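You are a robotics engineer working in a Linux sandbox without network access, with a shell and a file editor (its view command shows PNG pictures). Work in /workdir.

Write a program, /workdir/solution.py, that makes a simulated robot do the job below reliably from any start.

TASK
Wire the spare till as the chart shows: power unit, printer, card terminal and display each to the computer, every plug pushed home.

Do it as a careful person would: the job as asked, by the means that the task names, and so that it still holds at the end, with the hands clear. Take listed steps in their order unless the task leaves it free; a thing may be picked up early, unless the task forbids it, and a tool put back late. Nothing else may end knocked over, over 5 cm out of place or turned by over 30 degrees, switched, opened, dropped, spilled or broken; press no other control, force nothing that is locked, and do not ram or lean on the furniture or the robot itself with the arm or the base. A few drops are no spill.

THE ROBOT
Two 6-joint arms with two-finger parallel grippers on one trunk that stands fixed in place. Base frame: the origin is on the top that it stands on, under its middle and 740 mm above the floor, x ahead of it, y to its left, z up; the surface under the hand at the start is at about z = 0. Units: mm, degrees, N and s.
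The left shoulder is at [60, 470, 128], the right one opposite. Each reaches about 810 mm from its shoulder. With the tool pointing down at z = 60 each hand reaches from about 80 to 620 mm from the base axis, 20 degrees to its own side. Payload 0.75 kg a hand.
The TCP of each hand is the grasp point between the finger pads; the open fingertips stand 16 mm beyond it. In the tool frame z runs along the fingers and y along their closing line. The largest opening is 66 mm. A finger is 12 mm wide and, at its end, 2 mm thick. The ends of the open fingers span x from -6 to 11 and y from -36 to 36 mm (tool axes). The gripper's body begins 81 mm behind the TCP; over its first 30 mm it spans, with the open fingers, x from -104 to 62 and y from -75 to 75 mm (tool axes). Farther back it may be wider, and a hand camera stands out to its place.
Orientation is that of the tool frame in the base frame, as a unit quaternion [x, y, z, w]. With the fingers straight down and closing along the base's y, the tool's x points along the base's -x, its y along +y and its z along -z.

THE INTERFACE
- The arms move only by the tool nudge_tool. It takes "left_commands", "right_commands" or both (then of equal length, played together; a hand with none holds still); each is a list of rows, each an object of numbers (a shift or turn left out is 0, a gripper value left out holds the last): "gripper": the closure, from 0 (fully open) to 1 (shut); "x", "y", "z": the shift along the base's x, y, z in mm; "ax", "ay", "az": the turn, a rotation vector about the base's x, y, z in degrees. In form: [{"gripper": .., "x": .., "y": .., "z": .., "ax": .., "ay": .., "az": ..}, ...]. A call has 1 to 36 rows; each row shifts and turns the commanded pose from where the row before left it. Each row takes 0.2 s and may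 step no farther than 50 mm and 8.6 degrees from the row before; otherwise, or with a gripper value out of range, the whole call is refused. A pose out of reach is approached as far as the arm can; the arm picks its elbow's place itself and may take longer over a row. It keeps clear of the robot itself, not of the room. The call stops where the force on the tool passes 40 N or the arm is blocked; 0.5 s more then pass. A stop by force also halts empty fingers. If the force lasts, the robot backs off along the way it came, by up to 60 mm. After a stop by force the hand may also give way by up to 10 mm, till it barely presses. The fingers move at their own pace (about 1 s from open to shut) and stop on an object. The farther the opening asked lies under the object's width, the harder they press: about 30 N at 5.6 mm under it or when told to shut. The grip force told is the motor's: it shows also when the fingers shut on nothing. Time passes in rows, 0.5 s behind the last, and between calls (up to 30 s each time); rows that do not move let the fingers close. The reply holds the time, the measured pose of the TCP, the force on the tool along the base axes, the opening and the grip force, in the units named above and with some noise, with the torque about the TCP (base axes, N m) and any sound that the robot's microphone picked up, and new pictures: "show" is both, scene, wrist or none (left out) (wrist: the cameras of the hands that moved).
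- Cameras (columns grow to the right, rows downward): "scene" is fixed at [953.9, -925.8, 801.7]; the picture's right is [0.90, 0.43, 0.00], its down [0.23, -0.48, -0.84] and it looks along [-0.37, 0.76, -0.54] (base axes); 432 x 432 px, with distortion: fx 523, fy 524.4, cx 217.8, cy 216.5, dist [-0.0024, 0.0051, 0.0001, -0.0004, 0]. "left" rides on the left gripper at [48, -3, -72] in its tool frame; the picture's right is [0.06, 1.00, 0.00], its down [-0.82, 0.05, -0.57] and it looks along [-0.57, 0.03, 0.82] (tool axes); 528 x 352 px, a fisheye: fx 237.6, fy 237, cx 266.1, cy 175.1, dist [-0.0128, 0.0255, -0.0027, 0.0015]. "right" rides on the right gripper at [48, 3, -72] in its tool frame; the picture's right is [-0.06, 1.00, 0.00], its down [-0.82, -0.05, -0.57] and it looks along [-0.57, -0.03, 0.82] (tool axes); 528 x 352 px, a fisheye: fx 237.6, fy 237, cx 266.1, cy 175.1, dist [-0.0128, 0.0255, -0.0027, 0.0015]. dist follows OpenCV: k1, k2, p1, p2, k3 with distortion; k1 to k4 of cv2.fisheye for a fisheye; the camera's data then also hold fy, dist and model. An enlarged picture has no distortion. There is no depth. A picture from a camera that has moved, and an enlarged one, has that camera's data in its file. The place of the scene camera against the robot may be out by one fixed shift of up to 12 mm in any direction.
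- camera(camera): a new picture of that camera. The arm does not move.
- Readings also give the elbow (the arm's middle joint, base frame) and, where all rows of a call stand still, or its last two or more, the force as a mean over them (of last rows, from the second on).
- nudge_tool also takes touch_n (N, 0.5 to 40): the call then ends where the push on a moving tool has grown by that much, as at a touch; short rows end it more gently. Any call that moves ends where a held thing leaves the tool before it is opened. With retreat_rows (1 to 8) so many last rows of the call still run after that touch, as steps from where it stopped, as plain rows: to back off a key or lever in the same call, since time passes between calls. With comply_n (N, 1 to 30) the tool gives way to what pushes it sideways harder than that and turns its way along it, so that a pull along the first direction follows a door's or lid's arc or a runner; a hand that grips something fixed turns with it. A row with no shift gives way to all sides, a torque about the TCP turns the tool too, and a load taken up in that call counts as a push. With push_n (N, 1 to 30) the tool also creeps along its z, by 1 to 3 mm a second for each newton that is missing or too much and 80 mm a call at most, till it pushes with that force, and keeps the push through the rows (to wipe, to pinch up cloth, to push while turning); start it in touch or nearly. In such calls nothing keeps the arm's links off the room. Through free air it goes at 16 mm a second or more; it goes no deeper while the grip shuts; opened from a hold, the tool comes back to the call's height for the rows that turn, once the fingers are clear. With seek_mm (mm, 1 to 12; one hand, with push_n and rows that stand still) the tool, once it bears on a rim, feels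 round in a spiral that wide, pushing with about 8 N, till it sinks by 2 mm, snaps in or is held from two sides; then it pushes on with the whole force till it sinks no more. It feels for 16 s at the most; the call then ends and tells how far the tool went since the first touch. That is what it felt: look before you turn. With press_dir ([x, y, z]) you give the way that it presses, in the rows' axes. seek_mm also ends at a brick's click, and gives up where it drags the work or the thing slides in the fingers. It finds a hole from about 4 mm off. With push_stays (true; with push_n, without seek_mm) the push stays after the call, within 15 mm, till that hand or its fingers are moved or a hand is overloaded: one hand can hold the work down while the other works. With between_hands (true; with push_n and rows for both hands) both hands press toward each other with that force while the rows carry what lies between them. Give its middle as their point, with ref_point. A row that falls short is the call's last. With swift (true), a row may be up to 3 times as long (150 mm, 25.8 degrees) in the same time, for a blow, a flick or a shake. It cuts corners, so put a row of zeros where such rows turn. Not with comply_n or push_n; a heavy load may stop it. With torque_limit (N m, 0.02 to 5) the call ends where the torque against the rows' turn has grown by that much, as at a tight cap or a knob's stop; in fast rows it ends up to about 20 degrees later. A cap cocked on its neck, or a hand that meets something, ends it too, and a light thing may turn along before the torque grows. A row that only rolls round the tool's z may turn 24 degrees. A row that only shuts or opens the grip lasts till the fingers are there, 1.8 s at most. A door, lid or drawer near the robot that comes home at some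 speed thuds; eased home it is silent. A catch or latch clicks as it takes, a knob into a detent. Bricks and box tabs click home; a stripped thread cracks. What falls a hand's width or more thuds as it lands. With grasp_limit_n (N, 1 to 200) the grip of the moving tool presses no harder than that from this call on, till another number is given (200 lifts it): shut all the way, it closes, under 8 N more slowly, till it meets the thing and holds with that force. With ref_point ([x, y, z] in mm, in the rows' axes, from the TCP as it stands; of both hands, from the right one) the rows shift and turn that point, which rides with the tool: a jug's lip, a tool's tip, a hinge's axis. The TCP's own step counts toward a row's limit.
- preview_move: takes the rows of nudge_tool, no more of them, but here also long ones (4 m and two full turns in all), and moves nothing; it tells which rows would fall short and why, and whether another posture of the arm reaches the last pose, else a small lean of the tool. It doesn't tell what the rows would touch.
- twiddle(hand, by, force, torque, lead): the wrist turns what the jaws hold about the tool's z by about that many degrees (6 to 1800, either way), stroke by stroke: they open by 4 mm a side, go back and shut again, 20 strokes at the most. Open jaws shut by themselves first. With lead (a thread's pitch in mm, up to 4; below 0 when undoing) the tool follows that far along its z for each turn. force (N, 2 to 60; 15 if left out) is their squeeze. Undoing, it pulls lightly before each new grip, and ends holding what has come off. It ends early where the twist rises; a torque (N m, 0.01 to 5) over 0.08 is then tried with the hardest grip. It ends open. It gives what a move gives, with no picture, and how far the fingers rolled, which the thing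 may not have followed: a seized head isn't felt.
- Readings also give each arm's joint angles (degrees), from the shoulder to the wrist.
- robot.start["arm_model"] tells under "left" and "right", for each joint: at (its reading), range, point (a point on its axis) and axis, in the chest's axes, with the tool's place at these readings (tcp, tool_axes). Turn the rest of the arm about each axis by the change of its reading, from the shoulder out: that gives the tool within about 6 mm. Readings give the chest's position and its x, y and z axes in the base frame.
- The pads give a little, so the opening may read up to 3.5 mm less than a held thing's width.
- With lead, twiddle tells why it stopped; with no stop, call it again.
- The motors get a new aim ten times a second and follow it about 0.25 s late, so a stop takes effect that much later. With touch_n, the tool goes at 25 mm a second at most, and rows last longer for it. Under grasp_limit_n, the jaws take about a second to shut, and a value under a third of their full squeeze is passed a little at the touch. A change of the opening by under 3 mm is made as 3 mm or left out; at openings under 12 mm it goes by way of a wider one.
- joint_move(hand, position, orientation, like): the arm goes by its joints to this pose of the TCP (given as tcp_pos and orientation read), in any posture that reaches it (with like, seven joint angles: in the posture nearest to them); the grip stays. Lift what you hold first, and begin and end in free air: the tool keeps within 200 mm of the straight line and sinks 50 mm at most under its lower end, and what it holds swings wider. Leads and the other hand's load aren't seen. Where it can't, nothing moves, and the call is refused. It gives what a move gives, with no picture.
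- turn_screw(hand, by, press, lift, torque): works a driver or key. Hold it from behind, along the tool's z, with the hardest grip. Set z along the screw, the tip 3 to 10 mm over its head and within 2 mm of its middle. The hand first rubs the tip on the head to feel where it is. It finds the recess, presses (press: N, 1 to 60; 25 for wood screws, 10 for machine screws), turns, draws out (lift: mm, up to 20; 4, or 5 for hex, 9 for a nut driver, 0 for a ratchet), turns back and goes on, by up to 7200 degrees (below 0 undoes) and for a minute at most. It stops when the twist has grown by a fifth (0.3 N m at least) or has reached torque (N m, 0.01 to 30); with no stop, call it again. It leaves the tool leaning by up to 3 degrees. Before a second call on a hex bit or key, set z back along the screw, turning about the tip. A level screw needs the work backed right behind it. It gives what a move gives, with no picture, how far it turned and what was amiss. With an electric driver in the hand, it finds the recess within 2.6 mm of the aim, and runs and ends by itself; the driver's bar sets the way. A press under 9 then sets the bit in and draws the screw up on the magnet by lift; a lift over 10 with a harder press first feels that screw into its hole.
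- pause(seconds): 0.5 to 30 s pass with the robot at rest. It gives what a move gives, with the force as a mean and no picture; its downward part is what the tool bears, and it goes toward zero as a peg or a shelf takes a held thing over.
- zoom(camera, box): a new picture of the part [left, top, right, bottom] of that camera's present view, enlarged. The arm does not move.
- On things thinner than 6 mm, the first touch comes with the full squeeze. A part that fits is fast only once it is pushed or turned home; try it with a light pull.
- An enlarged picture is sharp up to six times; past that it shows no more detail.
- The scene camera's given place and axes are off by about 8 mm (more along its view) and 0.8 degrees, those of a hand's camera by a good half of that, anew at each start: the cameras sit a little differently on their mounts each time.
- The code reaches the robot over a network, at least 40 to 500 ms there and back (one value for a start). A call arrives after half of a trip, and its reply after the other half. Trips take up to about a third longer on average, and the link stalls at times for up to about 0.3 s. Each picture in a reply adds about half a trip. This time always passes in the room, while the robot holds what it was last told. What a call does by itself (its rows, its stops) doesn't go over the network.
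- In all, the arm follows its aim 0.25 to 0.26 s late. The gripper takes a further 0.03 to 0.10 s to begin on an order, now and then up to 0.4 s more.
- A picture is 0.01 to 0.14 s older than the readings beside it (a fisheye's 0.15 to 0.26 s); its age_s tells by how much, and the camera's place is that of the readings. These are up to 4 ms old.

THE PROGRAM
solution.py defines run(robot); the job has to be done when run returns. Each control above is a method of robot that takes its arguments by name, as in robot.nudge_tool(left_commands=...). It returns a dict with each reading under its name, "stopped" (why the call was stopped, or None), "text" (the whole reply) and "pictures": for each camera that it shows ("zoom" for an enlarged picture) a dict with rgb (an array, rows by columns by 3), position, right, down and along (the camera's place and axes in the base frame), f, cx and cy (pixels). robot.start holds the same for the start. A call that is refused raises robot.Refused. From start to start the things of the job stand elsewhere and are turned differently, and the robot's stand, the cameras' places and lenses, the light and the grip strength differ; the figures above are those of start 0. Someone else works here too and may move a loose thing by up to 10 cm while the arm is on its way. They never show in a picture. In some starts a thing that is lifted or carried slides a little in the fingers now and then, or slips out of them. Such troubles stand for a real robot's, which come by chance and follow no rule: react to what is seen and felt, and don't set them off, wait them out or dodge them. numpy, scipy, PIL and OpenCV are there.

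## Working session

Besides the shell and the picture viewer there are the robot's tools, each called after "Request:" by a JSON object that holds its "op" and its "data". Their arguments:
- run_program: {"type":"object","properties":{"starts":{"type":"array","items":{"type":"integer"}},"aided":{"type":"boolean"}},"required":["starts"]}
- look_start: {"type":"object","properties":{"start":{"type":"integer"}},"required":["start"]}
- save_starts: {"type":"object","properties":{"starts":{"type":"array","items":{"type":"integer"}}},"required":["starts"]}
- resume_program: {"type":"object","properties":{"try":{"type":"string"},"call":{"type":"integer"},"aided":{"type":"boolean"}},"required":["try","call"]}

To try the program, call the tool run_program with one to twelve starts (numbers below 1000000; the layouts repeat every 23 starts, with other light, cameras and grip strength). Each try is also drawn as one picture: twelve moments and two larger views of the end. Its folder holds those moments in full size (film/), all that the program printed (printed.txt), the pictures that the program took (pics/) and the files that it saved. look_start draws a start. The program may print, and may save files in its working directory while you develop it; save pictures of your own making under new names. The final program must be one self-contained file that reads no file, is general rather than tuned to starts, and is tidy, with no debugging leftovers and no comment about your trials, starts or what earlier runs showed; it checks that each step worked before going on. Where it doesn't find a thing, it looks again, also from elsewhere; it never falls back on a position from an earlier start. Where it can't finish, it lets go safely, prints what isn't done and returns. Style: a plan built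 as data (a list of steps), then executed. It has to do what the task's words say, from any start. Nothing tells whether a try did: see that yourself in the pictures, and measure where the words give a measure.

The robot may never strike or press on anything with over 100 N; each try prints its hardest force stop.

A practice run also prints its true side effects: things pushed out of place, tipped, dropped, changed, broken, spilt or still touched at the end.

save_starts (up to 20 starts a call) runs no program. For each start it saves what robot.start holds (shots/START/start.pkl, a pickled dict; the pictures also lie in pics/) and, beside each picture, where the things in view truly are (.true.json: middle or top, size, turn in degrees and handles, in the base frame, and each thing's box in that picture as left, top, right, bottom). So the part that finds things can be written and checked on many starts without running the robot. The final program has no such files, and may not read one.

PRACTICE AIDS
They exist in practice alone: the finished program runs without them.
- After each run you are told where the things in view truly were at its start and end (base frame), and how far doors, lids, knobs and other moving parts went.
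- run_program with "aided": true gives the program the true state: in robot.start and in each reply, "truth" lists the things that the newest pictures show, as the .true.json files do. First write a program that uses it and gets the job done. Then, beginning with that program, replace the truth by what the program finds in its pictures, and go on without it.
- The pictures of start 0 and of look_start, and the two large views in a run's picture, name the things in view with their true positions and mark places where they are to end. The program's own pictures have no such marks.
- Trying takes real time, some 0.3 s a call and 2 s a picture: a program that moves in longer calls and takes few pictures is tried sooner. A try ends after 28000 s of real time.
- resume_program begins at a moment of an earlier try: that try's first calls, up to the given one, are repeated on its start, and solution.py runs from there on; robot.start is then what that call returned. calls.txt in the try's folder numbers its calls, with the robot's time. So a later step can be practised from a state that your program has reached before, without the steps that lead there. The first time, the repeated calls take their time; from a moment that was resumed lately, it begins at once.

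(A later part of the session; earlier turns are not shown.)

```bash
cd /workdir/dev; cp -r src src_v8 2>/dev/null; wc -l src/*; cat src/d_bench.py
```

```text
   243 src/a_base.py
   402 src/b_vision.py
   261 src/c_rig.py
   218 src/d_bench.py
   389 src/e_grips.py
   723 src/f_job.py
  2236 total
# -------------------------------------------------------------------------------------------- bench

HAND_SIGHT = 340.0  # how far off a hand's camera still places things well

Socket = namedtuple("Socket", "colour device")
Sighting = namedtuple("Sighting", "arm reading local mark")  # a mark is a socket, or a ray of the scene camera


class Bench:
    """Where things are. The row's x points out of the devices' faces and its y runs along them."""

    def __init__(self, rig):
        self.rig = rig
        self.row = self.first_row = self.chart = None
        self.along = {Socket(colour, "computer"): (i - 1.5) * SOCKET_PITCH for i, colour in enumerate(COLOURS)}
        self.sightings, self.errors = [], np.zeros(21)
        self.filled = set()
        self.plugs, self.cords, self.laid = [], {}, {}

    def local(self, points):
        return apply(inverse(self.row), points)

    def sockets(self, colour):
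        """A lead's sockets, first that of the plug which lies on the left when both point at the row."""
        sockets = [Socket(colour, "computer"), Socket(colour, DEVICES[colour])]
        if sockets[1] not in self.along:
            raise Trouble(f"the {DEVICES[colour]} has not been found")
        return sorted(sockets, key=self.along.get)

    def loose(self, colour):
        return 2 - sum(socket.colour == colour for socket in self.filled)

    def socket_pose(self, socket):
        return self.row @ flat(0, self.along[socket], SOCKET_Z, 180)

    def seated_pose(self, socket):
        return self.socket_pose(socket) @ shift(-BODY[socket.colour][0])

    @property
    def cramped(self):
        """Whether the printer's lead, once plugged in, crosses the strip of table that both arms reach."""
        return self.local([0, 0, 0])[1] - self.along[Socket("blue", "computer")] < 45

    def on_table(self, points):
        x, y, _ = np.moveaxis(self.local(points), -1, 0)
        return (x > np.where(np.abs(y) > ROW_HALF, -320, -12)) & (x < TABLE_FRONT + 30) & (np.abs(y) < TABLE_HALF - 15)

    def in_sight(self, points):
        """Whether the scene camera sees these points."""
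        lines = points[..., None, :] + np.arange(1, 8)[:, None] / 40 * (self.rig.scene_pose[:3, 3] - points[..., None, :])
        return self.rig.in_scene(points) & (clearance(self.housings(), lines) > 12)

    def housings(self):
        """Boxes round the devices, or round where they may stand as long as they have not been found."""
        if self.row is None:
            return [(shift(500), np.array([300, TABLE_HALF, 135]))]
        places = {"computer": 0.0, **{s.device: y for s, y in self.along.items() if s.device != "computer"}}
        boxes = [(y, box) for device, y in places.items() for box in HOUSINGS[device]]
        if len(places) < len(HOUSINGS):
            boxes.append((0.0, (0, 150, 420, 138)))
        return [(self.row @ shift(-(near + far) / 2, y), np.array([(far - near) / 2, half, top]))
                for y, (near, far, half, top) in boxes]

    def obstacles(self):
        boxes = self.housings() + [(shift(), np.array([42, 42, 170])), (shift(), np.array([25, 25, 900]))]
        boxes += [(self.seated_pose(s) @ shift(-5), BODY[s.colour] + [5, 0, 0]) for s in self.filled]
        if self.chart is not None:
            boxes.append((self.chart, np.array([8, CHART_HALF, CHART_TOP])))
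        return boxes

    def note(self, arm, view, point, mark):
        reading = None if arm is None else arm.reading
        self.sightings.append(Sighting(arm, reading, apply(inverse(view.pose), point), mark))
        if isinstance(mark, Socket):
            self.along.setdefault(mark, self.local(point)[1])

    def note_labels(self, arm, view):
        """Takes the labels on the row's line for those of the computer or of their colour's device."""
        for colour in COLOURS:
            if arm is None:
                points, slack = find_labels(view, colour, yaw_of(self.row) + 180, (8, 8, 1, .3, .3, 2)), 30
            else:
                points, slack = find_labels(view, colour, yaw_of(self.row) + 180, (8, 8, 8, 3, 3, 3), [VIVID]), 60
                points = [point for point in points if length(point - view.pose[:3, 3]) < HAND_SIGHT]
            x, y, _ = self.local(np.reshape(points, (-1, 3))).T
            for socket in (Socket(colour, "computer"), Socket(colour, DEVICES[colour])):
                if socket in self.along:
                    misses = np.hypot(x, y - self.along[socket])
                else:
                    aside = y * np.sign(self.along[Socket(colour, "computer")])
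                    misses = np.where((aside > 145) & (aside < ROW_HALF), np.abs(x), np.inf)
                if misses.min(initial=np.inf) < slack:
                    self.note(arm, view, points[misses.argmin()], socket)
        self.calibrate()
        view.pose = self.rig.scene_pose if arm is None else arm.pose @ arm.mount

    def scene_ray(self, point):
        return unit(apply(inverse(self.rig.scene_pose), point))

    def calibrate(self):
        """Fits the scene camera's error, both arms' joint offsets and the row to all sightings."""
        if not self.sightings:
            return
        told, arms = camera_pose(self.rig.scene), self.rig.arms
        loose = [socket for socket in self.along if socket.device != "computer"]
        local = np.array([s.local for s in self.sightings])
        sight, distance = unit(local), length(local)

        def unpack(x):
            return (told @ twist(x[:6]), x[6:18].reshape(2, 6), self.first_row @ flat(x[18], x[19], 0, x[20]),
                    {**self.along, **dict(zip(loose, x[21:]))})

        def misses(x):
            scene, offsets, row, along = unpack(x)
            cameras, marks = np.tile(scene, (len(local), 1, 1)), []
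            for arm, its in zip(arms, offsets):
                own = [i for i, s in enumerate(self.sightings) if s.arm is arm]
                readings = np.reshape([self.sightings[i].reading for i in own], (-1, 6))
                cameras[own] = tool_at(arm.side, readings + its) @ arm.mount
            for s in self.sightings:
                if isinstance(s.mark, Socket):
                    marks.append(apply(row, [0, along[s.mark], SOCKET_Z + LABEL_UP]))
                else:
                    ray = scene[:3, :3] @ s.mark
                    marks.append(scene[:3, 3] + ray * (LYING_Z - scene[2, 3]) / ray[2])
            miss = apply(inverse(cameras), np.array(marks)[:, None])[:, 0] - local
            farther = np.sum(miss * sight, 1)
            return np.r_[(miss - farther[:, None] * sight).ravel(), farther / (1.2 + (distance / 110) ** 2)]

        x = np.r_[self.errors, [self.along[socket] for socket in loose]]
        spread = [12, 12, 18, .6, .6, .6] + 2 * [.85, .45, .55, 2.3, 1.1, 2.5] + [40, 40, 5] + len(loose) * [1e4]
        for scale in (8, 3, 1.2):
            x = solve(misses, x, spread, scale, 1)
        self.errors = x[:21]
        self.rig.scene_pose, (arms[0].offsets, arms[1].offsets), self.row, self.along = unpack(x)

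    def hide_devices(self, view, grow):
        solids = [apply(T, np.maximum(CORNERS * half, [-1e3, -1e3, 0])) for T, half in self.housings()]
        view.hidden |= view.cover([corners - 8 * self.row[:3, 0] for corners in solids])
        solids = [apply(self.socket_pose(socket), LABEL_OUTLINE[0]) for socket in self.along]
        solids += [apply(self.seated_pose(s) @ shift(-5), CORNERS * (BODY[s.colour] + [5, 0, 0])) for s in self.filled]
        view.hidden |= view.cover(solids, grow)

    def table_view(self):
        return self.rig.scene_view(apply(self.row, lattice((-20, TABLE_FRONT + 25), (-560, 560), (0, 40))))

    def forget_leads(self):
        self.plugs, self.cords = [], {colour: np.zeros((0, 3)) for colour in COLOURS}

    def cord_points(self, view, colour, within):
        """What a view shows of a lead. One that is plugged in sags from its sockets to the table."""
        uv = np.argwhere(view.coloured(colour))[:, ::-1]
        points = view.at_height(uv, CORD_Z)
        for _ in range(0 if self.loose(colour) else 4):
            points = view.at_height(uv, np.interp(self.local(points)[:, :1], (45, 170), (SOCKET_Z, CORD_Z)))
        return 2 * np.unique((points[within(points)] / 2).round(), axis=0)

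    def note_leads(self, view, colour, sight):
        """Adds the cords that a view shows, and the loose plugs of one colour."""
        def within(points):
            return self.on_table(points) & (length(points - view.pose[:3, 3]) < sight)

        self.hide_devices(view, 5)
        for each in COLOURS:
            self.cords[each] = np.r_[self.cords[each], self.cord_points(view, each, within)]
        self.plugs += [plug for plug in find_plugs(view, colour, within)
                       if all(length(plug[:3, 3] - known[:3, 3]) > 22 for known in self.plugs)]
        del self.plugs[self.loose(colour):]

    def clutter(self, colour):
        """A tree of the points where other leads lie, and of where cords come out of sockets."""
        points = [self.laid.get(each, cord) if len(cord) < 200 else cord for each, cord in self.cords.items() if each != colour]
        points += [apply(self.socket_pose(socket), lattice(range(-90, 0, 5), [0], [0])) for socket in self.filled]
        return cKDTree(np.concatenate(points)[:, :2])

    def trace(self, colour):
        """A tree of a loose lead's points, the run of cord from each to the nearer plug, and which that is."""
        cord = self.cords[colour]
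        if len(cord) < 50:
            return None
        thickest = cord[cKDTree(cord).query_ball_point(cord, 9, return_length=True).argmax()]
        ends = [plug[:3, 3] for plug in self.plugs] or [thickest]
        tree = cKDTree(np.r_[ends, 4 * np.unique((cord / 4).round(), axis=0)] * [1, 1, 0])
        run, _, end = dijkstra(tree.sparse_distance_matrix(tree, 26).tocsr(), indices=range(len(ends)),
                               min_only=True, return_predecessors=True)
        return tree, run, end

    def bend(self, colour, slack=0):
        """The frame at a loose lead's middle, with its x towards the plugs. With slack, one side may be unseen."""
        cord, trace = self.cords[colour], self.trace(colour)
        if trace is None:
            return None
        off = np.abs(trace[1] - HALF_LEAD)
        middle = trace[0].data[off.argmin()]
        distances = length(cord - middle)
        ways = unit(cord - middle)[(distances > 14) & (distances < 28)]
        cut_off = off.min() >= slack and length(ways.sum(0)) >= 0.9 * len(ways)
        return None if off.min() > 70 or cut_off else flat(*middle, bearing(cord[distances < 90].mean(0) - middle))

    def overhangs(self, colour):
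        trace = self.trace(colour)
        return trace is not None and self.local(trace[0].data[trace[1] < HALF_LEAD])[:, 0].max() > TABLE_FRONT + 20

    def snag(self, view, colour):
        """How badly a lead would catch on others if lifted: a little under them, a lot if wound round them."""
        trace, snag = self.trace(colour), 0
        for other in set(COLOURS) - {colour} if trace else ():
            tree, run, end = trace
            under, over = (tree.query(find_crossings(view, *pair))[1] for pair in ((colour, other), (other, colour)))
            wound = any(run[o] < run[u] - 8 and (end[o] == end[u] or run[u] > HALF_LEAD - 25) for u in under for o in over)
            snag += np.sum(run[under] > 35) + 10 * wound
        return snag

    def shows_plug(self, view, socket):
        top = apply(self.seated_pose(socket), lattice(range(-10, 11, 5), (-4, 0, 4), [LYING_Z]))
        return sample(view.coloured(socket.colour), view.project(top), 0).mean() > 0.3
```

```bash
cd /workdir/dev; cat src/f_job.py
```

```text
# -------------------------------------------------------------------------------------------- skills

CHART_ASIDE = flat(122, 0, 0, 0)  # between the shoulders, where it leaves both arms the most room
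CARRY_Z = 82.0  # a held plug passes over those that are plugged in
FIRM_PUSH = 30.0  # N
GRIP_TOLERANCE = (1, 1.5, 1, 3, 2, 3)
LOOSE_HOLD, KNOWN_HOLD = (5, 1, 4, 1, 8, 1), (3, .5, 2, .5, 6, .5)  # how far a plug may sit off in the fingers


class Insertion:
    """Guides a held plug into its socket."""

    def __init__(self, bench, arm, socket, hold):
        self.rig, self.bench, self.arm, self.socket, self.colour = bench.rig, bench, arm, socket, socket.colour
        self.hold, self.pose = hold, bench.socket_pose(socket)
        self.tilt = best_entry(bench, arm, socket, hold)[1]
        self.drag, self.pushes, self.pitches = arm.force, 0, cycle((0, -2, 2, -4))
        self.stretched = arm.reach_room(self.tool(3)) < 35

    @property
    def feasible(self):
        return best_entry(self.bench, self.arm, self.socket, self.hold)[0] < 4

    @property
    def tip(self):
        return inverse(self.hold) @ tip_of(self.colour)

    @property
    def place(self):
        """Where the tip is, in the socket's frame."""
        return (inverse(self.pose) @ self.arm.pose @ self.tip)[:3, 3]

    def tool(self, depth, y=0.0, z=0.0, pitch=0.0):
        """The tool's pose for a place of the tip, pitched further where the elbow would be too straight to steer."""
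        tools = self.pose @ shift(depth, y, z) @ turn(Y, pitch + np.arange(0, 15, 0.25)) @ self.tilt @ inverse(self.tip)
        home = TIP[self.colour][0]
        room = np.interp(depth, (-11, 0, home, home + 10), (1.5, 8.3, 11, 17.2))
        return tools[np.minimum(self.arm.reach_room(tools), room).argmax()]

    def see_socket(self, search, spread):
        arm = self.arm
        view = self.rig.hand_view(arm, arm.box_round(apply(self.pose, [0, 0, 10]), 26 + search))
        view.hidden |= view.cover([apply(arm.pose @ inverse(self.hold), corners) for corners in
                                   (CORNERS * BODY[self.colour], plug_solids(self.colour)[2][0])], 5)
        pose, share = fit_socket(view, self.colour, self.pose, search, np.repeat([spread, spread / 30], 3))
        if share > 0.45:
            self.pose = pose
            self.bench.note(arm, view, apply(pose, [0, 0, LABEL_UP]), self.socket)
        return share > 0.45

    def sight(self):
        """Comes nearer in steps, looking at the plug and the socket. Tells whether the socket was made out."""
        seen, holds = 0, [self.hold]
        for depth in (-23, -16, -10):
            self.rig.glide(self.arm, self.tool(depth), 5)
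            holds.append(see_hold(self.rig, self.arm, self.colour, holds[0], KNOWN_HOLD))
            self.hold = medoid(holds)
            if not self.feasible:
                return False
            seen += self.see_socket(*((12, 8), (4, 3), (3, 2))[seen])
        return seen > 1

    def line_up(self, offset):
        for depth in (-6, -3, -1, -9, -6, -3, -1, -9, -5, -2):
            self.rig.glide(self.arm, self.tool(depth, *offset), 5)
            DBG("near", self.place)
            if self.place[0] > -4.5 and np.abs(self.place[1:] - offset).max() < 0.6:
                return

    def enter(self, offset):
        """Feels for the opening with a light push. Tells whether the tip went in."""
        self.line_up(offset)
        self.drag = self.arm.force
        for force, rows in ((1.2, 5), (4, 2), (7, 2), (10, 2)):
            goal = self.tool(2.5 + self.stretched * force / 4, *offset)
            stopped = self.rig.press(self.arm, goal, self.tip, force * self.pose[:3, X], rows)
            DBG("enter", int(force - 1), self.place)
            if stopped or self.place[0] > 3:
                break
        return self.place[0] > 2.2

    def may_push(self, level, drift):
        depth, _, z = self.place
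        return not self.rig.heard("snap") and 1 < depth < TIP[self.colour][0] + 7 and abs(z - level) < drift

    def push_steadily(self):
        """Pushes in long strokes that only ever bend the elbow, since a stretched arm rears when its joints turn back."""
        _, y, level = self.place
        for beyond, force in ((-2.5, 12), (0, 18), (1.5, 22), (3, 26)):
            goal = self.tool(TIP[self.colour][0] + beyond, y, np.clip(level, -0.8, 0.5))
            if not self.may_push(level, 4) or self.rig.press(self.arm, goal, self.tip, force * self.pose[:3, X], 5):
                return
            DBG("push", force, untwist(inverse(self.pose) @ self.arm.pose @ self.tip), (self.drag - self.arm.force) @ self.pose[:3, :3], self.rig.sounds, "steady")

    def push_rocking(self, pitch):
        """Pushes ever harder, keeping the plug level and at last rocking it."""
        arm, inward, level, rocking = self.arm, self.pose[:3, X], self.place[2], cycle((-2.5, 0, 2.5, 0))
        force, trim = 8.0, np.zeros(3)
        for _ in range(16):
            if not self.may_push(level, 8):
                return
            depth, y, z = self.place
            dip = np.clip(2 * (z - level), -5, 5)
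            goal = self.tool(depth + 1.5, y, z, pitch - dip + (next(rocking) if force > 18 else 0))
            stopped = self.rig.press(arm, goal, self.tip, force * inward + trim)
            DBG("push", force, untwist(inverse(self.pose) @ arm.pose @ self.tip), (self.drag - arm.force) @ self.pose[:3, :3], self.rig.sounds)
            trim = np.clip(trim + 0.5 * np.clip(force * inward - (self.drag - arm.force), -6, 6), -8, 8)
            if stopped:
                force, trim = 14.0, np.zeros(3)
            elif self.place[0] < depth + 1.2:
                force = min(force + (4 if force < 18 else 2.5), FIRM_PUSH)

    def push_home(self):
        """Pushes in another way each time. Tells whether the plug snapped home."""
        self.pushes += 1
        if self.stretched and self.pushes % 2:
            self.push_steadily()
        else:
            self.push_rocking(next(self.pitches))
        self.rig.press(self.arm, self.arm.pose, self.tip, np.zeros(3))
        return self.rig.heard("snap")

    def withdraw(self):
        """Draws out a plug that has not snapped. Tells whether it came out under a light pull."""
        for force in (0, 4, 8, 12):
            if self.place[0] > 1:
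                self.rig.press(self.arm, self.tool(self.place[0] - 5), self.tip, -force * self.pose[:3, X], 4)
        return self.place[0] < 3

    def run(self):
        """Tells whether the plug is home. If it is not, it is still held, outside the socket if it came out."""
        self.rig.sounds, outside = "", self.place[0] < 1
        for offset in ((0, 0), (0, 0), (0, 1), (0, -1), (1, 0), (-1, 0)):
            if outside and not (self.feasible and self.sight()):
                continue
            if (not outside or self.enter(offset)) and self.push_home():
                return True
            outside = self.withdraw()
            if outside:
                self.rig.glide(self.arm, self.tool(-20), 4)
                self.rig.fix_aim(self.arm)
                self.hold = see_hold(self.rig, self.arm, self.colour, self.hold, LOOSE_HOLD)
        return False


def see_hold(rig, arm, colour, hold, spread):
    """Measures how a plug sits in the fingers. Gives the tool's pose in the plug's frame."""
    view = rig.hand_view(arm, arm.box_round(apply(arm.pose @ inverse(hold), [2, 0, 0]), 30))
    fits = []
    for along, pitch in ((0, 0), (-6, 0), (6, 0), (0, -15), (0, 15), (0, -35), (0, 35)):
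        fits.append(refine_plug(view, colour, arm.pose @ inverse(hold) @ shift(along) @ turn(Y, pitch), spread))
        if fits[-1][1] > 0.7:
            break
    plug, share, _ = max(fits, key=lambda fit: fit[1])
    if share < 0.4 or arm.gap < 8:
        raise Trouble("the plug is not in the fingers")
    return inverse(plug) @ arm.pose


class Fitter:
    """Does the steps of the plan."""

    def __init__(self, robot):
        self.rig = Rig(robot)
        self.bench = Bench(self.rig)
        self.chart_home, self.snags = None, dict.fromkeys(COLOURS, 0)
        self.doubtful = set()  # sockets in which a plug may have been left without a snap
        self.setbacks, self.dice = 0, np.random.default_rng(0)

    def chance(self, count):
        """Noise for the planners' costs, so that what has failed is tried in another way."""
        return 0.2 * min(self.setbacks, 4) * self.dice.random(count)

    def attempt(self, purpose, skill, arguments, tries):
        """Does a step, and again if it fails. Tells whether it worked."""
        self.setbacks = 0
        for _ in range(tries):
            try:
                skill(self, *arguments)
                return True
            except (Trouble, self.rig.robot.Refused) as trouble:
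                print(f"Setback in trying to {purpose}: {trouble}")
                self.setbacks += 1
                self.let_go()
        return False

    # Getting about

    def travel(self, arm, tool, pace=28, floor=0):
        """Goes up as far as needed, across or round a corner, and down to a pose. The other arm makes way first."""
        for other in self.rig.arms:
            if other is not arm and length(tool[:3, 3] - tool_at(arm.side, arm.rest)[:3, 3]) > 1:
                self.park(other)
        boxes, ends = self.bench.obstacles(), np.array([arm.pose, tool])
        ways = []
        for corner, level in product((0, 1, 2), max(min(ends[:, 2, 3]), floor) + np.r_[0:260:15]):
            up, over = joints_for(arm.side, shift(z=np.maximum(level - ends[:, 2, 3], 0)) @ ends)
            via = (up, np.r_[over[0], up[1:]], np.r_[up[0], over[1:]])[corner]
            room = arm_clearance(boxes, arm.side, np.r_[arm.course(up, via, 12), arm.course(via, over, 12)], arm.gap).min()
            ways.append((min(room, 16) - level / 200 - 6 * (corner > 0), [up, via, over]))
            if room > 16:
                break
        here = arm.joints
        for stop in max(ways, key=lambda way: way[0])[1] + [joints_for(arm.side, tool)]:
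            if np.abs(stop - here).max() > 0.3:
                self.rig.follow({arm: arm.course(arm.joints, stop, pace)}, 0)
            here = stop

    def park(self, *arms):
        for arm in arms or self.rig.arms:
            if np.abs(arm.joints - arm.rest).max() > 12:
                self.travel(arm, tool_at(arm.side, arm.rest), 36, CARRY_Z)
                self.rig.fix_aim(arm)

    def look_at(self, target, arm=None):
        """Takes a hand to a place from which it sees a point, and gives its view."""
        arm = arm or min(self.rig.arms, key=lambda arm: length(target - shoulder(arm.side)))
        beyond_row = abs(self.bench.local(target)[1]) > ROW_HALF
        x, y, z, lean = options(range(-200 if beyond_row else 100, 201, 33), range(-660, 661, 20), (105, 135), (0, -15, -30))
        places = apply(self.bench.row, np.stack([x, y, z], 1))
        sight = target - places
        tools = shift(*places.T) @ pointing_down(bearing(sight), lean)
        joints = joints_for(arm.side, tools)
        cost = (shortfall(arm.reach_room(tools), 15) + shortfall(arm.joint_room(joints) - 4, 8)
                + shortfall(arm_clearance(self.bench.obstacles(), arm.side, joints, FULL_GAP) - 15, 30)
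                + np.abs(length(sight[:, :2]) + sight[:, 2] + 3 * lean - 65) / 200 - lean / 150 + self.chance(len(x)))
        if arm.gap < FULL_GAP - 5:
            self.rig.open([arm], FULL_GAP)
        self.travel(arm, tools[cost.argmin()])
        self.rig.play({arm: [arm.aim]})
        return self.rig.hand_view(arm, WIDE_BOX)

    def release(self, arm):
        self.rig.open([arm], arm.gap + 13)
        self.rig.glide(arm, shift(z=HOVER) @ arm.pose)

    def lay_down(self, arm):
        """Lowers a held plug to the table, or lays a hanging lead along the open table."""
        bench = self.bench
        if arm.gap > 8:
            self.rig.glide(arm, above_table(shift(z=-400) @ arm.pose, arm.gap + 12, 10), 8)
        elif arm.gap > 0.4 and arm.pose[2, 3] > CARRY_Z:
            middle, home = bench.local([shoulder(arm.side) / 10, shoulder(arm.side)])[:, 1]
            points = apply(bench.row @ flat(85, middle, 0, -90 * np.sign(home)), LAYING[:, :3, 3])
            tools = pinching(arm, shift(*points.T), bearing(points - shoulder(arm.side)) - arm.joints[5], 0)
            self.travel(arm, tools[0], 20)
            self.rig.glide(arm, tools, 14)

    def let_go(self):
        """After a setback: lays down whatever a hand holds, and takes the hands away."""
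        for arm, _ in product(sorted(self.rig.arms, key=lambda arm: -arm.squeeze), range(3)):
            try:
                if arm.squeeze > 5:
                    self.lay_down(arm)
                if arm.squeeze > 5 or arm.pose[2, 3] < HOVER:
                    self.release(arm)
                self.park(arm)
            except (Trouble, self.rig.robot.Refused):
                self.rig.open([arm], arm.gap + 13)

    # Finding things

    def wide_views(self):
        """The hands' views of the table's middle, from its far side and from its near side."""
        for (x, y), arm in product(((540, 260), (500, 180), (560, 380), (70, 250)), self.rig.arms):
            place = np.array([x, y * SIDES[arm.side], 182])
            tool = shift(*place) @ pointing_down(bearing([300, 0, 0] - place), -10)
            if arm_clearance(self.bench.obstacles(), arm.side, joints_for(arm.side, tool), FULL_GAP) > 16:
                self.travel(arm, tool)
                yield self.rig.hand_view(arm, WIDE_BOX)

    def find_row(self):
        rig, bench = self.rig, self.bench
        for arm in rig.arms:
            rig.fix_aim(arm)
        rig.follow({arm: np.linspace(arm.joints, arm.rest, 17)[1:] for arm in rig.arms})
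        scene, most = rig.scene_view(lattice((-80, 680), (-520, 520), (0, 330))), 0
        self.find_chart(scene)
        for view in chain([scene], self.wide_views()):
            row, labels = find_series({colour: find_labels(view, colour) for colour in COLOURS}, SOCKET_PITCH, 9)
            DBG("row", row, len(labels))
            if len(labels) > most:
                bench.first_row, most = row, len(labels)
            if most > 2:
                break
        if not most:
            raise Trouble("the computer's sockets are not in sight")
        bench.row = bench.first_row
        bench.note_labels(None, scene)
        self.find_chart(scene)
        bench.hide_devices(scene, 5)
        rays = {c: [bench.scene_ray(plug[:3, 3]) for plug in find_plugs(scene, c, bench.on_table)[:2]] for c in COLOURS}
        for arm in rig.arms:
            self.calibrate_arm(arm, rays)
            scene.pose, scene.hidden[:] = rig.scene_pose, 0
            self.find_chart(scene)

    def calibrate_arm(self, arm, rays):
        """Shows a hand's camera its own fingers, and labels and plugs that the scene camera sees too."""
        rig, bench = self.rig, self.bench
        side = np.sign(bench.local(shoulder(arm.side))[1])
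< truncated lines 302-435 >
...st for arm in rig.arms})
        self.find_chart()
        if length(apply(bench.chart, [[0, -100, 0], [0, 100, 0]]) - apply(goal, [[0, -100, 0], [0, 100, 0]])).max() > 25:
            raise Trouble("the chart does not stand where it was put")

    # Whole leads

    def see_cord(self, colour, pinch):
        """Finds the piece to be pinched with the hand's camera. Gives how far off it is, and how high it lies."""
        bench, arm = self.bench, pinch.arm
        view = self.rig.hand_view(arm, arm.box_round(pinch.spot, 65))
        bench.hide_devices(view, 12)
        off_cord = cv2.distanceTransform(1 - view.coloured(colour), cv2.DIST_L2, 5) / view.scale_at(pinch.spot)
        likeness = np.where(view.hidden, 0.3, np.maximum(1 - off_cord / 6, 0) ** 2).astype(np.float32)
        piece = bench.cords[colour][length(bench.cords[colour] - pinch.spot) < 45][::2]
        slant = self.rig.scene_pose[:3, 3] - pinch.spot
        guesses = lattice(range(-16, 17, 2), range(-16, 17, 2), range(0, 43, 3))
        shifts = guesses * [1, 1, 0] + guesses[:, 2:] * slant / slant[2]
        match = sample(likeness, view.project(piece + shifts[:, None]), 0.3).mean(1)
        best = (match - (length(guesses[:, :2]) / 40) ** 2 - guesses[:, 2] / 300).argmax()
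        DBG("cord", shifts[best], match[best])
        if match[best] < (0.29 if self.setbacks else 0.45):  # a device may hide most of it
            raise Trouble("the cord is not where it was seen")
        return shifts[best]

    def pinch_cord(self, colour, pinch):
        rig, arm = self.rig, pinch.arm
        rig.open([arm], PINCH_GAP)
        self.travel(arm, pinch.lift[1], floor=CARRY_Z)
        rig.play({arm: [arm.aim]}, 0)
        x, y, height = self.see_cord(colour, pinch)
        on_table, level = shift(x, y) @ above_table(pinch.lift[0], 4, 0), height - 7
        for _ in range(3):
            for above, pace in ((22, 10), (13, 5), (7, 5)):
                rig.glide(arm, shift(z=max(level, 0) + above) @ on_table, pace)
            rig.sink(arm, on_table[2, 3] + (level if level > 2 else -14), on_table[2, 3])
            rig.open([arm], 0)
            DBG("pinched", arm.gap, (arm.pose - on_table)[:3, 3], arm.force)
            if 0.6 < arm.gap < 5:
                return
            level = height + 3 if arm.gap >= 5 else level - 9
            rig.open([arm], PINCH_GAP)
        raise Trouble("the fingers did not get the cord alone")

    def haul(self, colour, haul):
        """Lifts a lead by its bend, so that its plugs hang free, and lays it down."""
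        rig, arm = self.rig, haul.pinch.arm
        self.pinch_cord(colour, haul.pinch)
        rig.glide(arm, haul.pinch.lift[1:], 18, 2)
        rig.glide(arm, haul.swing, 20, 4)
        if haul.lay is not None:
            self.bench.laid[colour] = apply(haul.lay, SLACK_LEAD)
        rig.glide(arm, haul.laying, 14)
        slipped = arm.gap < 0.4
        self.release(arm)
        if slipped:
            raise Trouble("the cord has slipped out of the fingers")

    def tug(self, colour, anchor):
        """Draws the part of a lead that is farthest from a point onto open table."""
        cord = np.r_[self.bench.cords[colour], [anchor]]
        tug = cheapest(Hauler(self.bench, colour, self.chance).tugs(cord[length(cord - anchor).argmax()]))
        if tug is None:
            raise Trouble("the lead is out of sight or out of reach")
        self.haul(colour, tug)

    def move_lead(self, colour, goal_costs):
        """Hauls a lead, with one hand or with both in turn, to where a cost is least."""
        bench, relay_cost = self.bench, 0.6
        for _ in range(5):
            self.find_lead(colour, lambda: bench.bend(colour) is not None or bench.overhangs(colour))
            if bench.overhangs(colour):
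                self.tug(colour, apply(bench.row, [-1e5, 0, 0]))
                continue
            bend, haul = bench.bend(colour, 15), None
            if bend is not None:
                haul = cheapest(Hauler(bench, colour, self.chance).hauls(bend, goal_costs, relay_cost))
            if haul is None:
                self.tug(colour, [*bench.plugs, bench.row][0][:3, 3])
                continue
            self.haul(colour, haul)
            if haul.final:
                return
            relay_cost *= 3
        raise Trouble("the lead does not get there")

    def clear_away(self, colour):
        """Takes a lead beyond the end of the row where its device stands, to a place of its own."""
        bench = self.bench
        side = np.sign(sum(map(bench.along.get, bench.sockets(colour))))

        def costs(lays):
            points = apply(lays, SLACK_LEAD[::3])
            x, y, _ = np.moveaxis(bench.local(points), -1, 0)
            short = ROW_HALF + np.interp(x, (20, 80), (70, 0)) - side * y
            cost = (np.maximum(short, 0) / 40 + np.hypot(2 * (x - 110), y) / 1000).mean(1)
            cost += np.maximum(x - TABLE_FRONT + 40, np.abs(y) - TABLE_HALF + 60).max(1).clip(0) / 100
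            cost += 0.3 * (1 + side * lays[:, :3, X] @ bench.row[:3, Y])  # best with the plugs towards the middle
            points = points[cost < 3]
            cost[cost < 3] += (3 * nearness(bench.clutter(colour), points, 50) + 0.3 * ~bench.in_sight(points)).mean(1)
            return cost

        self.move_lead(colour, costs)

    def lay_out(self, colour):
        self.move_lead(colour, lambda lays: Router(self.bench, colour, self.chance).lay_costs(lays))

    # Plugs

    def gripping_as_seen(self, arm, colour, plug, grip):
        """The tool's pose for a grip. It follows a plug that a twist in its cord rolls, as far as there is room."""
        table = apply(plug, CORNERS * BODY[colour])[:, 2].min()
        roll = np.degrees(np.arcsin(plug[2, Y]))
        lying = flat(*plug[:2, 3], apply(plug, [grip.along, 0, 0])[2] - table, yaw_of(plug))
        tools = shift(z=table) @ gripping(colour, lying @ turn(X, np.linspace(roll * (abs(roll) > 6), 0, 6)), grip)
        joints = joints_for(arm.side, tools)
        room = np.min([arm.reach_room(tools), arm.joint_room(joints),
                       arm_clearance(self.bench.obstacles(), arm.side, joints, arm.gap)], 0)
        return tools[np.minimum(room, 3).argmax()]

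    def pick(self, arm, colour, plug, grip):
        """Takes a plug off the table, guided by the hand's camera. Gives the tool's pose in the plug's frame."""
        rig, bench = self.rig, self.bench
        rig.open([arm], jaw_gap(colour, grip))
        self.travel(arm, shift(z=HOVER) @ gripping(colour, plug, grip), floor=CARRY_Z)
        rig.play({arm: [arm.aim]}, 0)
        view = rig.hand_view(arm, arm.box_round(plug[:3, 3], 65))
        bench.hide_devices(view, 12)
        near = find_plugs(view, colour, lambda points: length(points - plug[:3, 3]) < 35)
        seen = min(near, key=lambda found: length(step_between(plug, found)), default=plug)
        seen, share, _ = refine_plug(view, colour, seen, (5, 5, 5, 4, 4, 4))
        if share < 0.4 or length(step_between(plug, seen)[[0, 1, 5]]) > 28:
            raise Trouble("the plug is not where it was seen")
        bench.note(arm, view, seen[:3, 3], bench.scene_ray(plug[:3, 3]))

        rig.glide(arm, shift(z=15) @ self.gripping_as_seen(arm, colour, seen, grip))
        view = rig.hand_view(arm, arm.box_round(seen[:3, 3], 36))
        seen, share, _ = refine_plug(view, colour, seen, (4, 4, 4, 3, 3, 3))
        if share < 0.4:
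            raise Trouble("the plug is not between the fingers")
        rig.settle(arm, self.gripping_as_seen(arm, colour, seen, grip), PAD, GRIP_TOLERANCE)
        if seen[2, X] < -0.08:  # its springy cord lifts its rear, so it is pressed flat in a light grip
            rig.open([arm], 2 * BODY[colour][1] - 2)
            rig.sink(arm, arm.pose[2, 3] - 10, arm.pose[2, 3])
            DBG("flattened", arm.gap, arm.squeeze, arm.pose)
        rig.open([arm], 0)
        if abs(arm.gap + 1.3 - 2 * BODY[colour][1]) > 1.6:
            raise Trouble(f"the jaws shut to {arm.gap} mm, which is not the plug's width")
        if bench.clutter(colour).query((seen @ tip_of(colour))[:2, 3])[0] < 12:
            rig.glide(arm, shift(*-20 * seen[:2, X], 6) @ arm.pose)  # out from under another cord
        rig.glide(arm, shift(z=HOVER) @ arm.pose)
        return see_hold(rig, arm, colour, hold_of(colour, grip), LOOSE_HOLD)

    def put_down(self, arm, tool):
        self.travel(arm, shift(z=HOVER) @ tool, 16, CARRY_Z)
        self.rig.glide(arm, shift(z=1) @ tool, 8)
        self.release(arm)

    def plug_in(self, arm, socket, hold):
        """Tells whether the plug went home. If it did not, it is still held."""
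        insertion = Insertion(self.bench, arm, socket, hold)
        if not insertion.feasible:
            return False
        self.travel(arm, shift(z=15) @ insertion.tool(-24), 16, CARRY_Z)
        return self.insert(insertion)

    def insert(self, insertion):
        self.doubtful.add(insertion.socket)
        home = insertion.run()
        if home or insertion.place[0] > 0:
            self.release(insertion.arm)
            if not home:
                raise Trouble("the plug sticks in its socket without having snapped home")
            self.bench.filled.add(insertion.socket)
        self.doubtful.discard(insertion.socket)
        return home

    def reseat(self, socket):
        """Looks whether a plug has been left in a socket, and pushes it home unless it sits flush."""
        rig, bench, colour = self.rig, self.bench, socket.colour
        _, arm, lean, _ = min(entry_choices(bench, socket), key=lambda choice: choice[0])
        grip = rear_grip(lean)
        rig.open([arm], FULL_GAP)
        self.travel(arm, shift(z=HOVER) @ gripping(colour, bench.seated_pose(socket), grip), floor=CARRY_Z)
        rig.play({arm: [arm.aim]})
        view = rig.hand_view(arm, arm.box_round(bench.socket_pose(socket)[:3, 3], 55))
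        seated = fit_label(view, colour, bench.socket_pose(socket), (8, 8, 8, .3, .3, .3))[0] @ shift(-BODY[colour][0])
        plug, _, share = max((fit_plug(view, colour, seated @ shift(-out), (6, 1, 1e-3, 1, 1, 3)) for out in (0, 4, 8)),
                             key=lambda fit: fit[2])
        out = -(inverse(seated) @ plug)[0, 3]
        DBG("reseat", out, share, seated, plug)
        if share < 0.4 or out > TIP[colour][0]:
            self.doubtful.discard(socket)
        elif out < 1.8:
            self.doubtful.discard(socket)
            bench.filled.add(socket)
        else:
            rig.open([arm], jaw_gap(colour, grip))
            rig.settle(arm, self.gripping_as_seen(arm, colour, plug, grip), PAD, GRIP_TOLERANCE)
            rig.open([arm], 0)
            insertion = Insertion(bench, arm, socket, inverse(plug) @ arm.pose)
            insertion.pose = plug @ shift(out + BODY[colour][0])
            insertion.pose[:3, :3] = seated[:3, :3]
            if not self.insert(insertion):
                raise Trouble("the plug has come out again")

    def rearrange(self, colour):
        seated = [self.bench.seated_pose(socket) for socket in self.bench.filled if socket.colour == colour]
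        if seated:
            self.tug(colour, seated[0][:3, 3])
        else:
            self.lay_out(colour)

    def connect(self, colour):
        """Plugs a lead in. The more often its plugs have been shifted in vain, the more awkward a grip will do."""
        bench, detour = self.bench, 0.6
        for socket in self.doubtful & set(bench.sockets(colour)):
            self.reseat(socket)
        if self.setbacks > 1 and bench.loose(colour):
            self.rearrange(colour)
        while bench.loose(colour):
            if detour > 2.5:
                raise Trouble("a plug does not come to lie so that it can be plugged in")
            found = self.find_lead(colour, lambda: len(bench.plugs) == bench.loose(colour))
            router = Router(bench, colour, self.chance)
            move = router.next_move(detour) if found else None
            detour += 0.45
            if move is None:
                self.rearrange(colour)
                continue
            arm, socket, plug, grip, spots = move
            hold = self.pick(arm, colour, plug, grip)
            if not spots and self.plug_in(arm, socket, hold):
                detour = 0.6
            else:
                hold = hold if spots else see_hold(self.rig, arm, colour, hold, LOOSE_HOLD)
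                self.put_down(arm, router.set_down(arm, hold, arm.joints[5], *spots or router.spots(socket))[1])

    def inspect(self):
        """Sees that each plug is still in its socket, with a hand's camera where the scene camera does not show it."""
        bench = self.bench
        self.park()
        scene = bench.table_view()
        for socket in sorted(bench.filled):
            place = bench.seated_pose(socket)[:3, 3]
            if not bench.shows_plug(scene, socket) and not bench.shows_plug(self.look_at(place), socket):
                bench.filled.remove(socket)


# ---------------------------------------------------------------------------------------------- plan

Step = namedtuple("Step", "purpose skill arguments tries")

SURVEY = [Step("find the computer", Fitter.find_row, (), 2),
          Step("stand the chart clear of the arms", Fitter.set_chart_aside, (), 3),
          Step("find the other devices", Fitter.find_devices, (), 3),
          Step("see how the leads lie", Fitter.find_snags, (), 2)]


def wiring_plan(snags, cramped):
    """Leads that would later be handed over a plugged one are cleared away first, the freer of two before the other."""
    near, far = (sorted(pair, key=snags.get) for pair in (("blue", "red"), ("green", "yellow")))
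    cleared, near = (far + near[:1], near[::-1]) if cramped else (far, near)
    plan = [Step(f"clear the {colour} lead away", Fitter.clear_away, (colour,), 4) for colour in cleared]
    for colour in near + ["yellow", "green"]:
        plan += [Step(f"lay the {colour} lead before its sockets", Fitter.lay_out, (colour,), 4),
                 Step(f"connect the {DEVICES[colour]}", Fitter.connect, (colour,), 5)]
    plan += [Step("inspect the plugs", Fitter.inspect, (), 2)]
    plan += [Step(f"finish connecting the {DEVICES[colour]}", Fitter.connect, (colour,), 3) for colour in COLOURS]
    return plan + [Step("put the chart back", Fitter.put_chart_back, (), 4), Step("clear the hands", Fitter.park, (), 2)]


def execute(fitter, plan):
    """Does the steps in turn. Tells whether the job can go on, which needs the computer to have been found."""
    for step in plan:
        if not fitter.attempt(*step):
            print(f"Not done: {step.purpose}")
        if fitter.bench.row is None:
            return False
    return True


def run(robot):
    fitter = Fitter(robot)
    if execute(fitter, SURVEY):
        execute(fitter, wiring_plan(fitter.snags, fitter.bench.cramped))
    for colour in COLOURS:
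        if fitter.bench.loose(colour):
            print(f"Not done: the {DEVICES[colour]} is not connected")
```

```bash
cd /workdir/dev; sed -n 298,438p src/f_job.py
```

```text
    def calibrate_arm(self, arm, rays):
        """Shows a hand's camera its own fingers, and labels and plugs that the scene camera sees too."""
        rig, bench = self.rig, self.bench
        side = np.sign(bench.local(shoulder(arm.side))[1])
        for target in ([0, 250 * side, 50], [0, 60 * side, 50], [130, 30 * side, 0]):
            view = self.look_at(apply(bench.row, target), arm)
            if target[2] == 0:
                shots = []
                for gap in (13, 36, FULL_GAP):
                    rig.open([arm], gap)
                    shots.append((rig.hand_view(arm, FINGER_BOX), arm.gap))
                arm.mount = fit_mount(arm.mount, shots)
                view = rig.hand_view(arm, WIDE_BOX)
            bench.note_labels(arm, view)
            bench.hide_devices(view, 8)
            for colour in COLOURS:
                for plug, ray in product(find_plugs(view, colour, bench.on_table), rays[colour]):
                    if length(np.cross(apply(inverse(rig.scene_pose), plug[:3, 3]), ray)) < 12:
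                        bench.note(arm, view, fit_plug(view, colour, plug, (8, 8, 8, 2, 2, 5))[0][:3, 3], ray)
            bench.calibrate()

    def find_devices(self):
        """Looks along the row for the devices whose labels have not been seen yet."""
        bench = self.bench
        for y in (-290, 290, -190, 190):
            if len(bench.along) < 2 * len(COLOURS):
                target = apply(bench.row, [0, y, SOCKET_Z + LABEL_UP])
                arm = min(self.rig.arms, key=lambda arm: length(target - shoulder(arm.side)))
                bench.note_labels(arm, self.look_at(target, arm))
        for colour in COLOURS:
            bench.sockets(colour)

    def find_chart(self, view=None):
        if view is None:
            self.park()
            view = self.rig.scene_view(apply(self.bench.chart, lattice((-140, 140), (-330, 330), (290, 330))))
        chart, members = find_series({colour: find_tags(view, colour) for colour in COLOURS}, TAG_PITCH, 12)
        if len(members) >= 3:
            self.bench.chart = chart @ shift(-3)

    def find_lead(self, colour, found):
        """Looks with the scene camera, then with the hands. Tells whether enough of a lead has been found."""
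        bench = self.bench
        self.park()
        bench.calibrate()
        bench.forget_leads()
        bench.note_leads(bench.table_view(), colour, np.inf)
        known = np.r_[bench.cords[colour], bench.laid.get(colour, [apply(bench.row, [120, 0, 0])])]
        middle = known.mean(0)
        first = known[length(known - middle).argmax()]
        targets = [first, known[length(known - first).argmax()], middle]
        sweep = apply(bench.row, lattice([120], range(-500, 501, 200), [0]))
        for count, target in enumerate([*targets, *sweep[np.argsort(length(sweep - middle))]]):
            if found() or count >= len(targets) and len(bench.cords[colour]) > 500:
                break
            bench.note_leads(self.look_at(target), colour, HAND_SIGHT)
        return found()

    def find_snags(self):
        """Sees which leads lie under others, or are wound round them."""
        self.park()
        view = self.bench.table_view()
        for colour in COLOURS:
            self.bench.forget_leads()
            self.bench.note_leads(view, colour, np.inf)
            self.snags[colour] = self.bench.snag(view, colour)
        DBG("snags", self.snags)

    # The chart

    def set_chart_aside(self):
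        bench = self.bench
        if bench.chart is None:
            return
        self.find_chart()
        middle = apply(bench.row, [25, 0, 0])[0]
        rooms = [[arm_clearance([(chart, np.array([8, CHART_HALF, CHART_TOP]))], side,
                                joints_for(side, shift(middle, -20 * sign, 50) @ pointing_down(0)), 0)
                  for side, sign in SIDES.items()] for chart in (bench.chart, CHART_ASIDE)]
        if min(rooms[0]) < min(10, *rooms[1]):
            if self.chart_home is None:
                self.chart_home = bench.chart
            self.carry_chart(CHART_ASIDE)

    def put_chart_back(self):
        if self.chart_home is not None:
            self.find_chart()
            self.carry_chart(self.chart_home)

    def chart_grip(self, arm, places):
        """A grip on the chart's top edge that the arm reaches at all these places."""
        y, lean = options(range(110, 191, 20), range(0, 66, 5))
        sign = SIDES[arm.side]
        grips = shift(0, sign * y, CHART_TOP - 8 - lean / 6) @ pointing_down(-90 * sign, -lean)
        tools = np.array([shift(z=z) @ place @ grips for place in places for z in (0, 50)])
        wrists = length(wrist_of(arm.side, tools)[..., :2])
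        cost = (shortfall(arm.reach_room(tools), 30) + shortfall(arm.joint_room(joints_for(arm.side, tools)), 12)
                + shortfall(wrists - 60, 80)).max(0) + np.abs(y - 160) / 200 + np.abs(lean - 30) / 200
        return grips[cost.argmin()]

    def carry_chart(self, goal):
        """Lifts the chart a little with both hands and stands it at the goal."""
        rig, bench, start = self.rig, self.bench, self.bench.chart
        grips = {arm: self.chart_grip(arm, (start, goal)) for arm in rig.arms}

        def swing(postures):
            rig.follow({arm: np.linspace(arm.joints, posture, 15)[1:] for arm, posture in postures.items()})

        def to_height(z, rows):
            rig.follow({arm: joints_for(arm.side, shift(z=np.linspace(0, z + grip[2, 3] - arm.pose[2, 3], rows)) @ arm.pose)
                        for arm, grip in grips.items()})

        def move(a, b, pace):
            step = step_between(a, b)
            t = np.linspace(0, 1, int(max(length(step[:3]), 3 * abs(step[5])) / pace) + 2)[1:]
            places = shift(*np.outer(step[:3], t)) @ a @ turn(Z, step[5] * t)
            rig.follow({arm: joints_for(arm.side, places @ grip) for arm, grip in grips.items()})

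        clear, lifted = shift(z=50), shift(z=16)
        rig.open(rig.arms, FULL_GAP)
        above = {arm: joints_for(arm.side, clear @ start @ grip) for arm, grip in grips.items()}
        swing({arm: np.r_[arm.rest[0], joints[1:]] for arm, joints in above.items()})
        swing(above)
        try:
            move(clear @ start, start, 8)
            rig.open(rig.arms, 0)
            if min(arm.gap for arm in rig.arms) < 0.8:
                raise Trouble("the chart is not between the fingers")
            move(start, lifted @ start, 4)
            move(lifted @ start, lifted @ goal, 10)
            bench.chart = goal
        finally:
            for z, rows in ((0, 6), (50, 6)):
                with suppress(Trouble):
                    to_height(z, rows)
                rig.open(rig.arms, FULL_GAP)
            swing({arm: np.r_[arm.rest[0], arm.joints[1:]] for arm in rig.arms})
            swing({arm: arm.rest for arm in rig.arms})
        self.find_chart()
        if length(apply(bench.chart, [[0, -100, 0], [0, 100, 0]]) - apply(goal, [[0, -100, 0], [0, 100, 0]])).max() > 25:
            raise Trouble("the chart does not stand where it was put")
```

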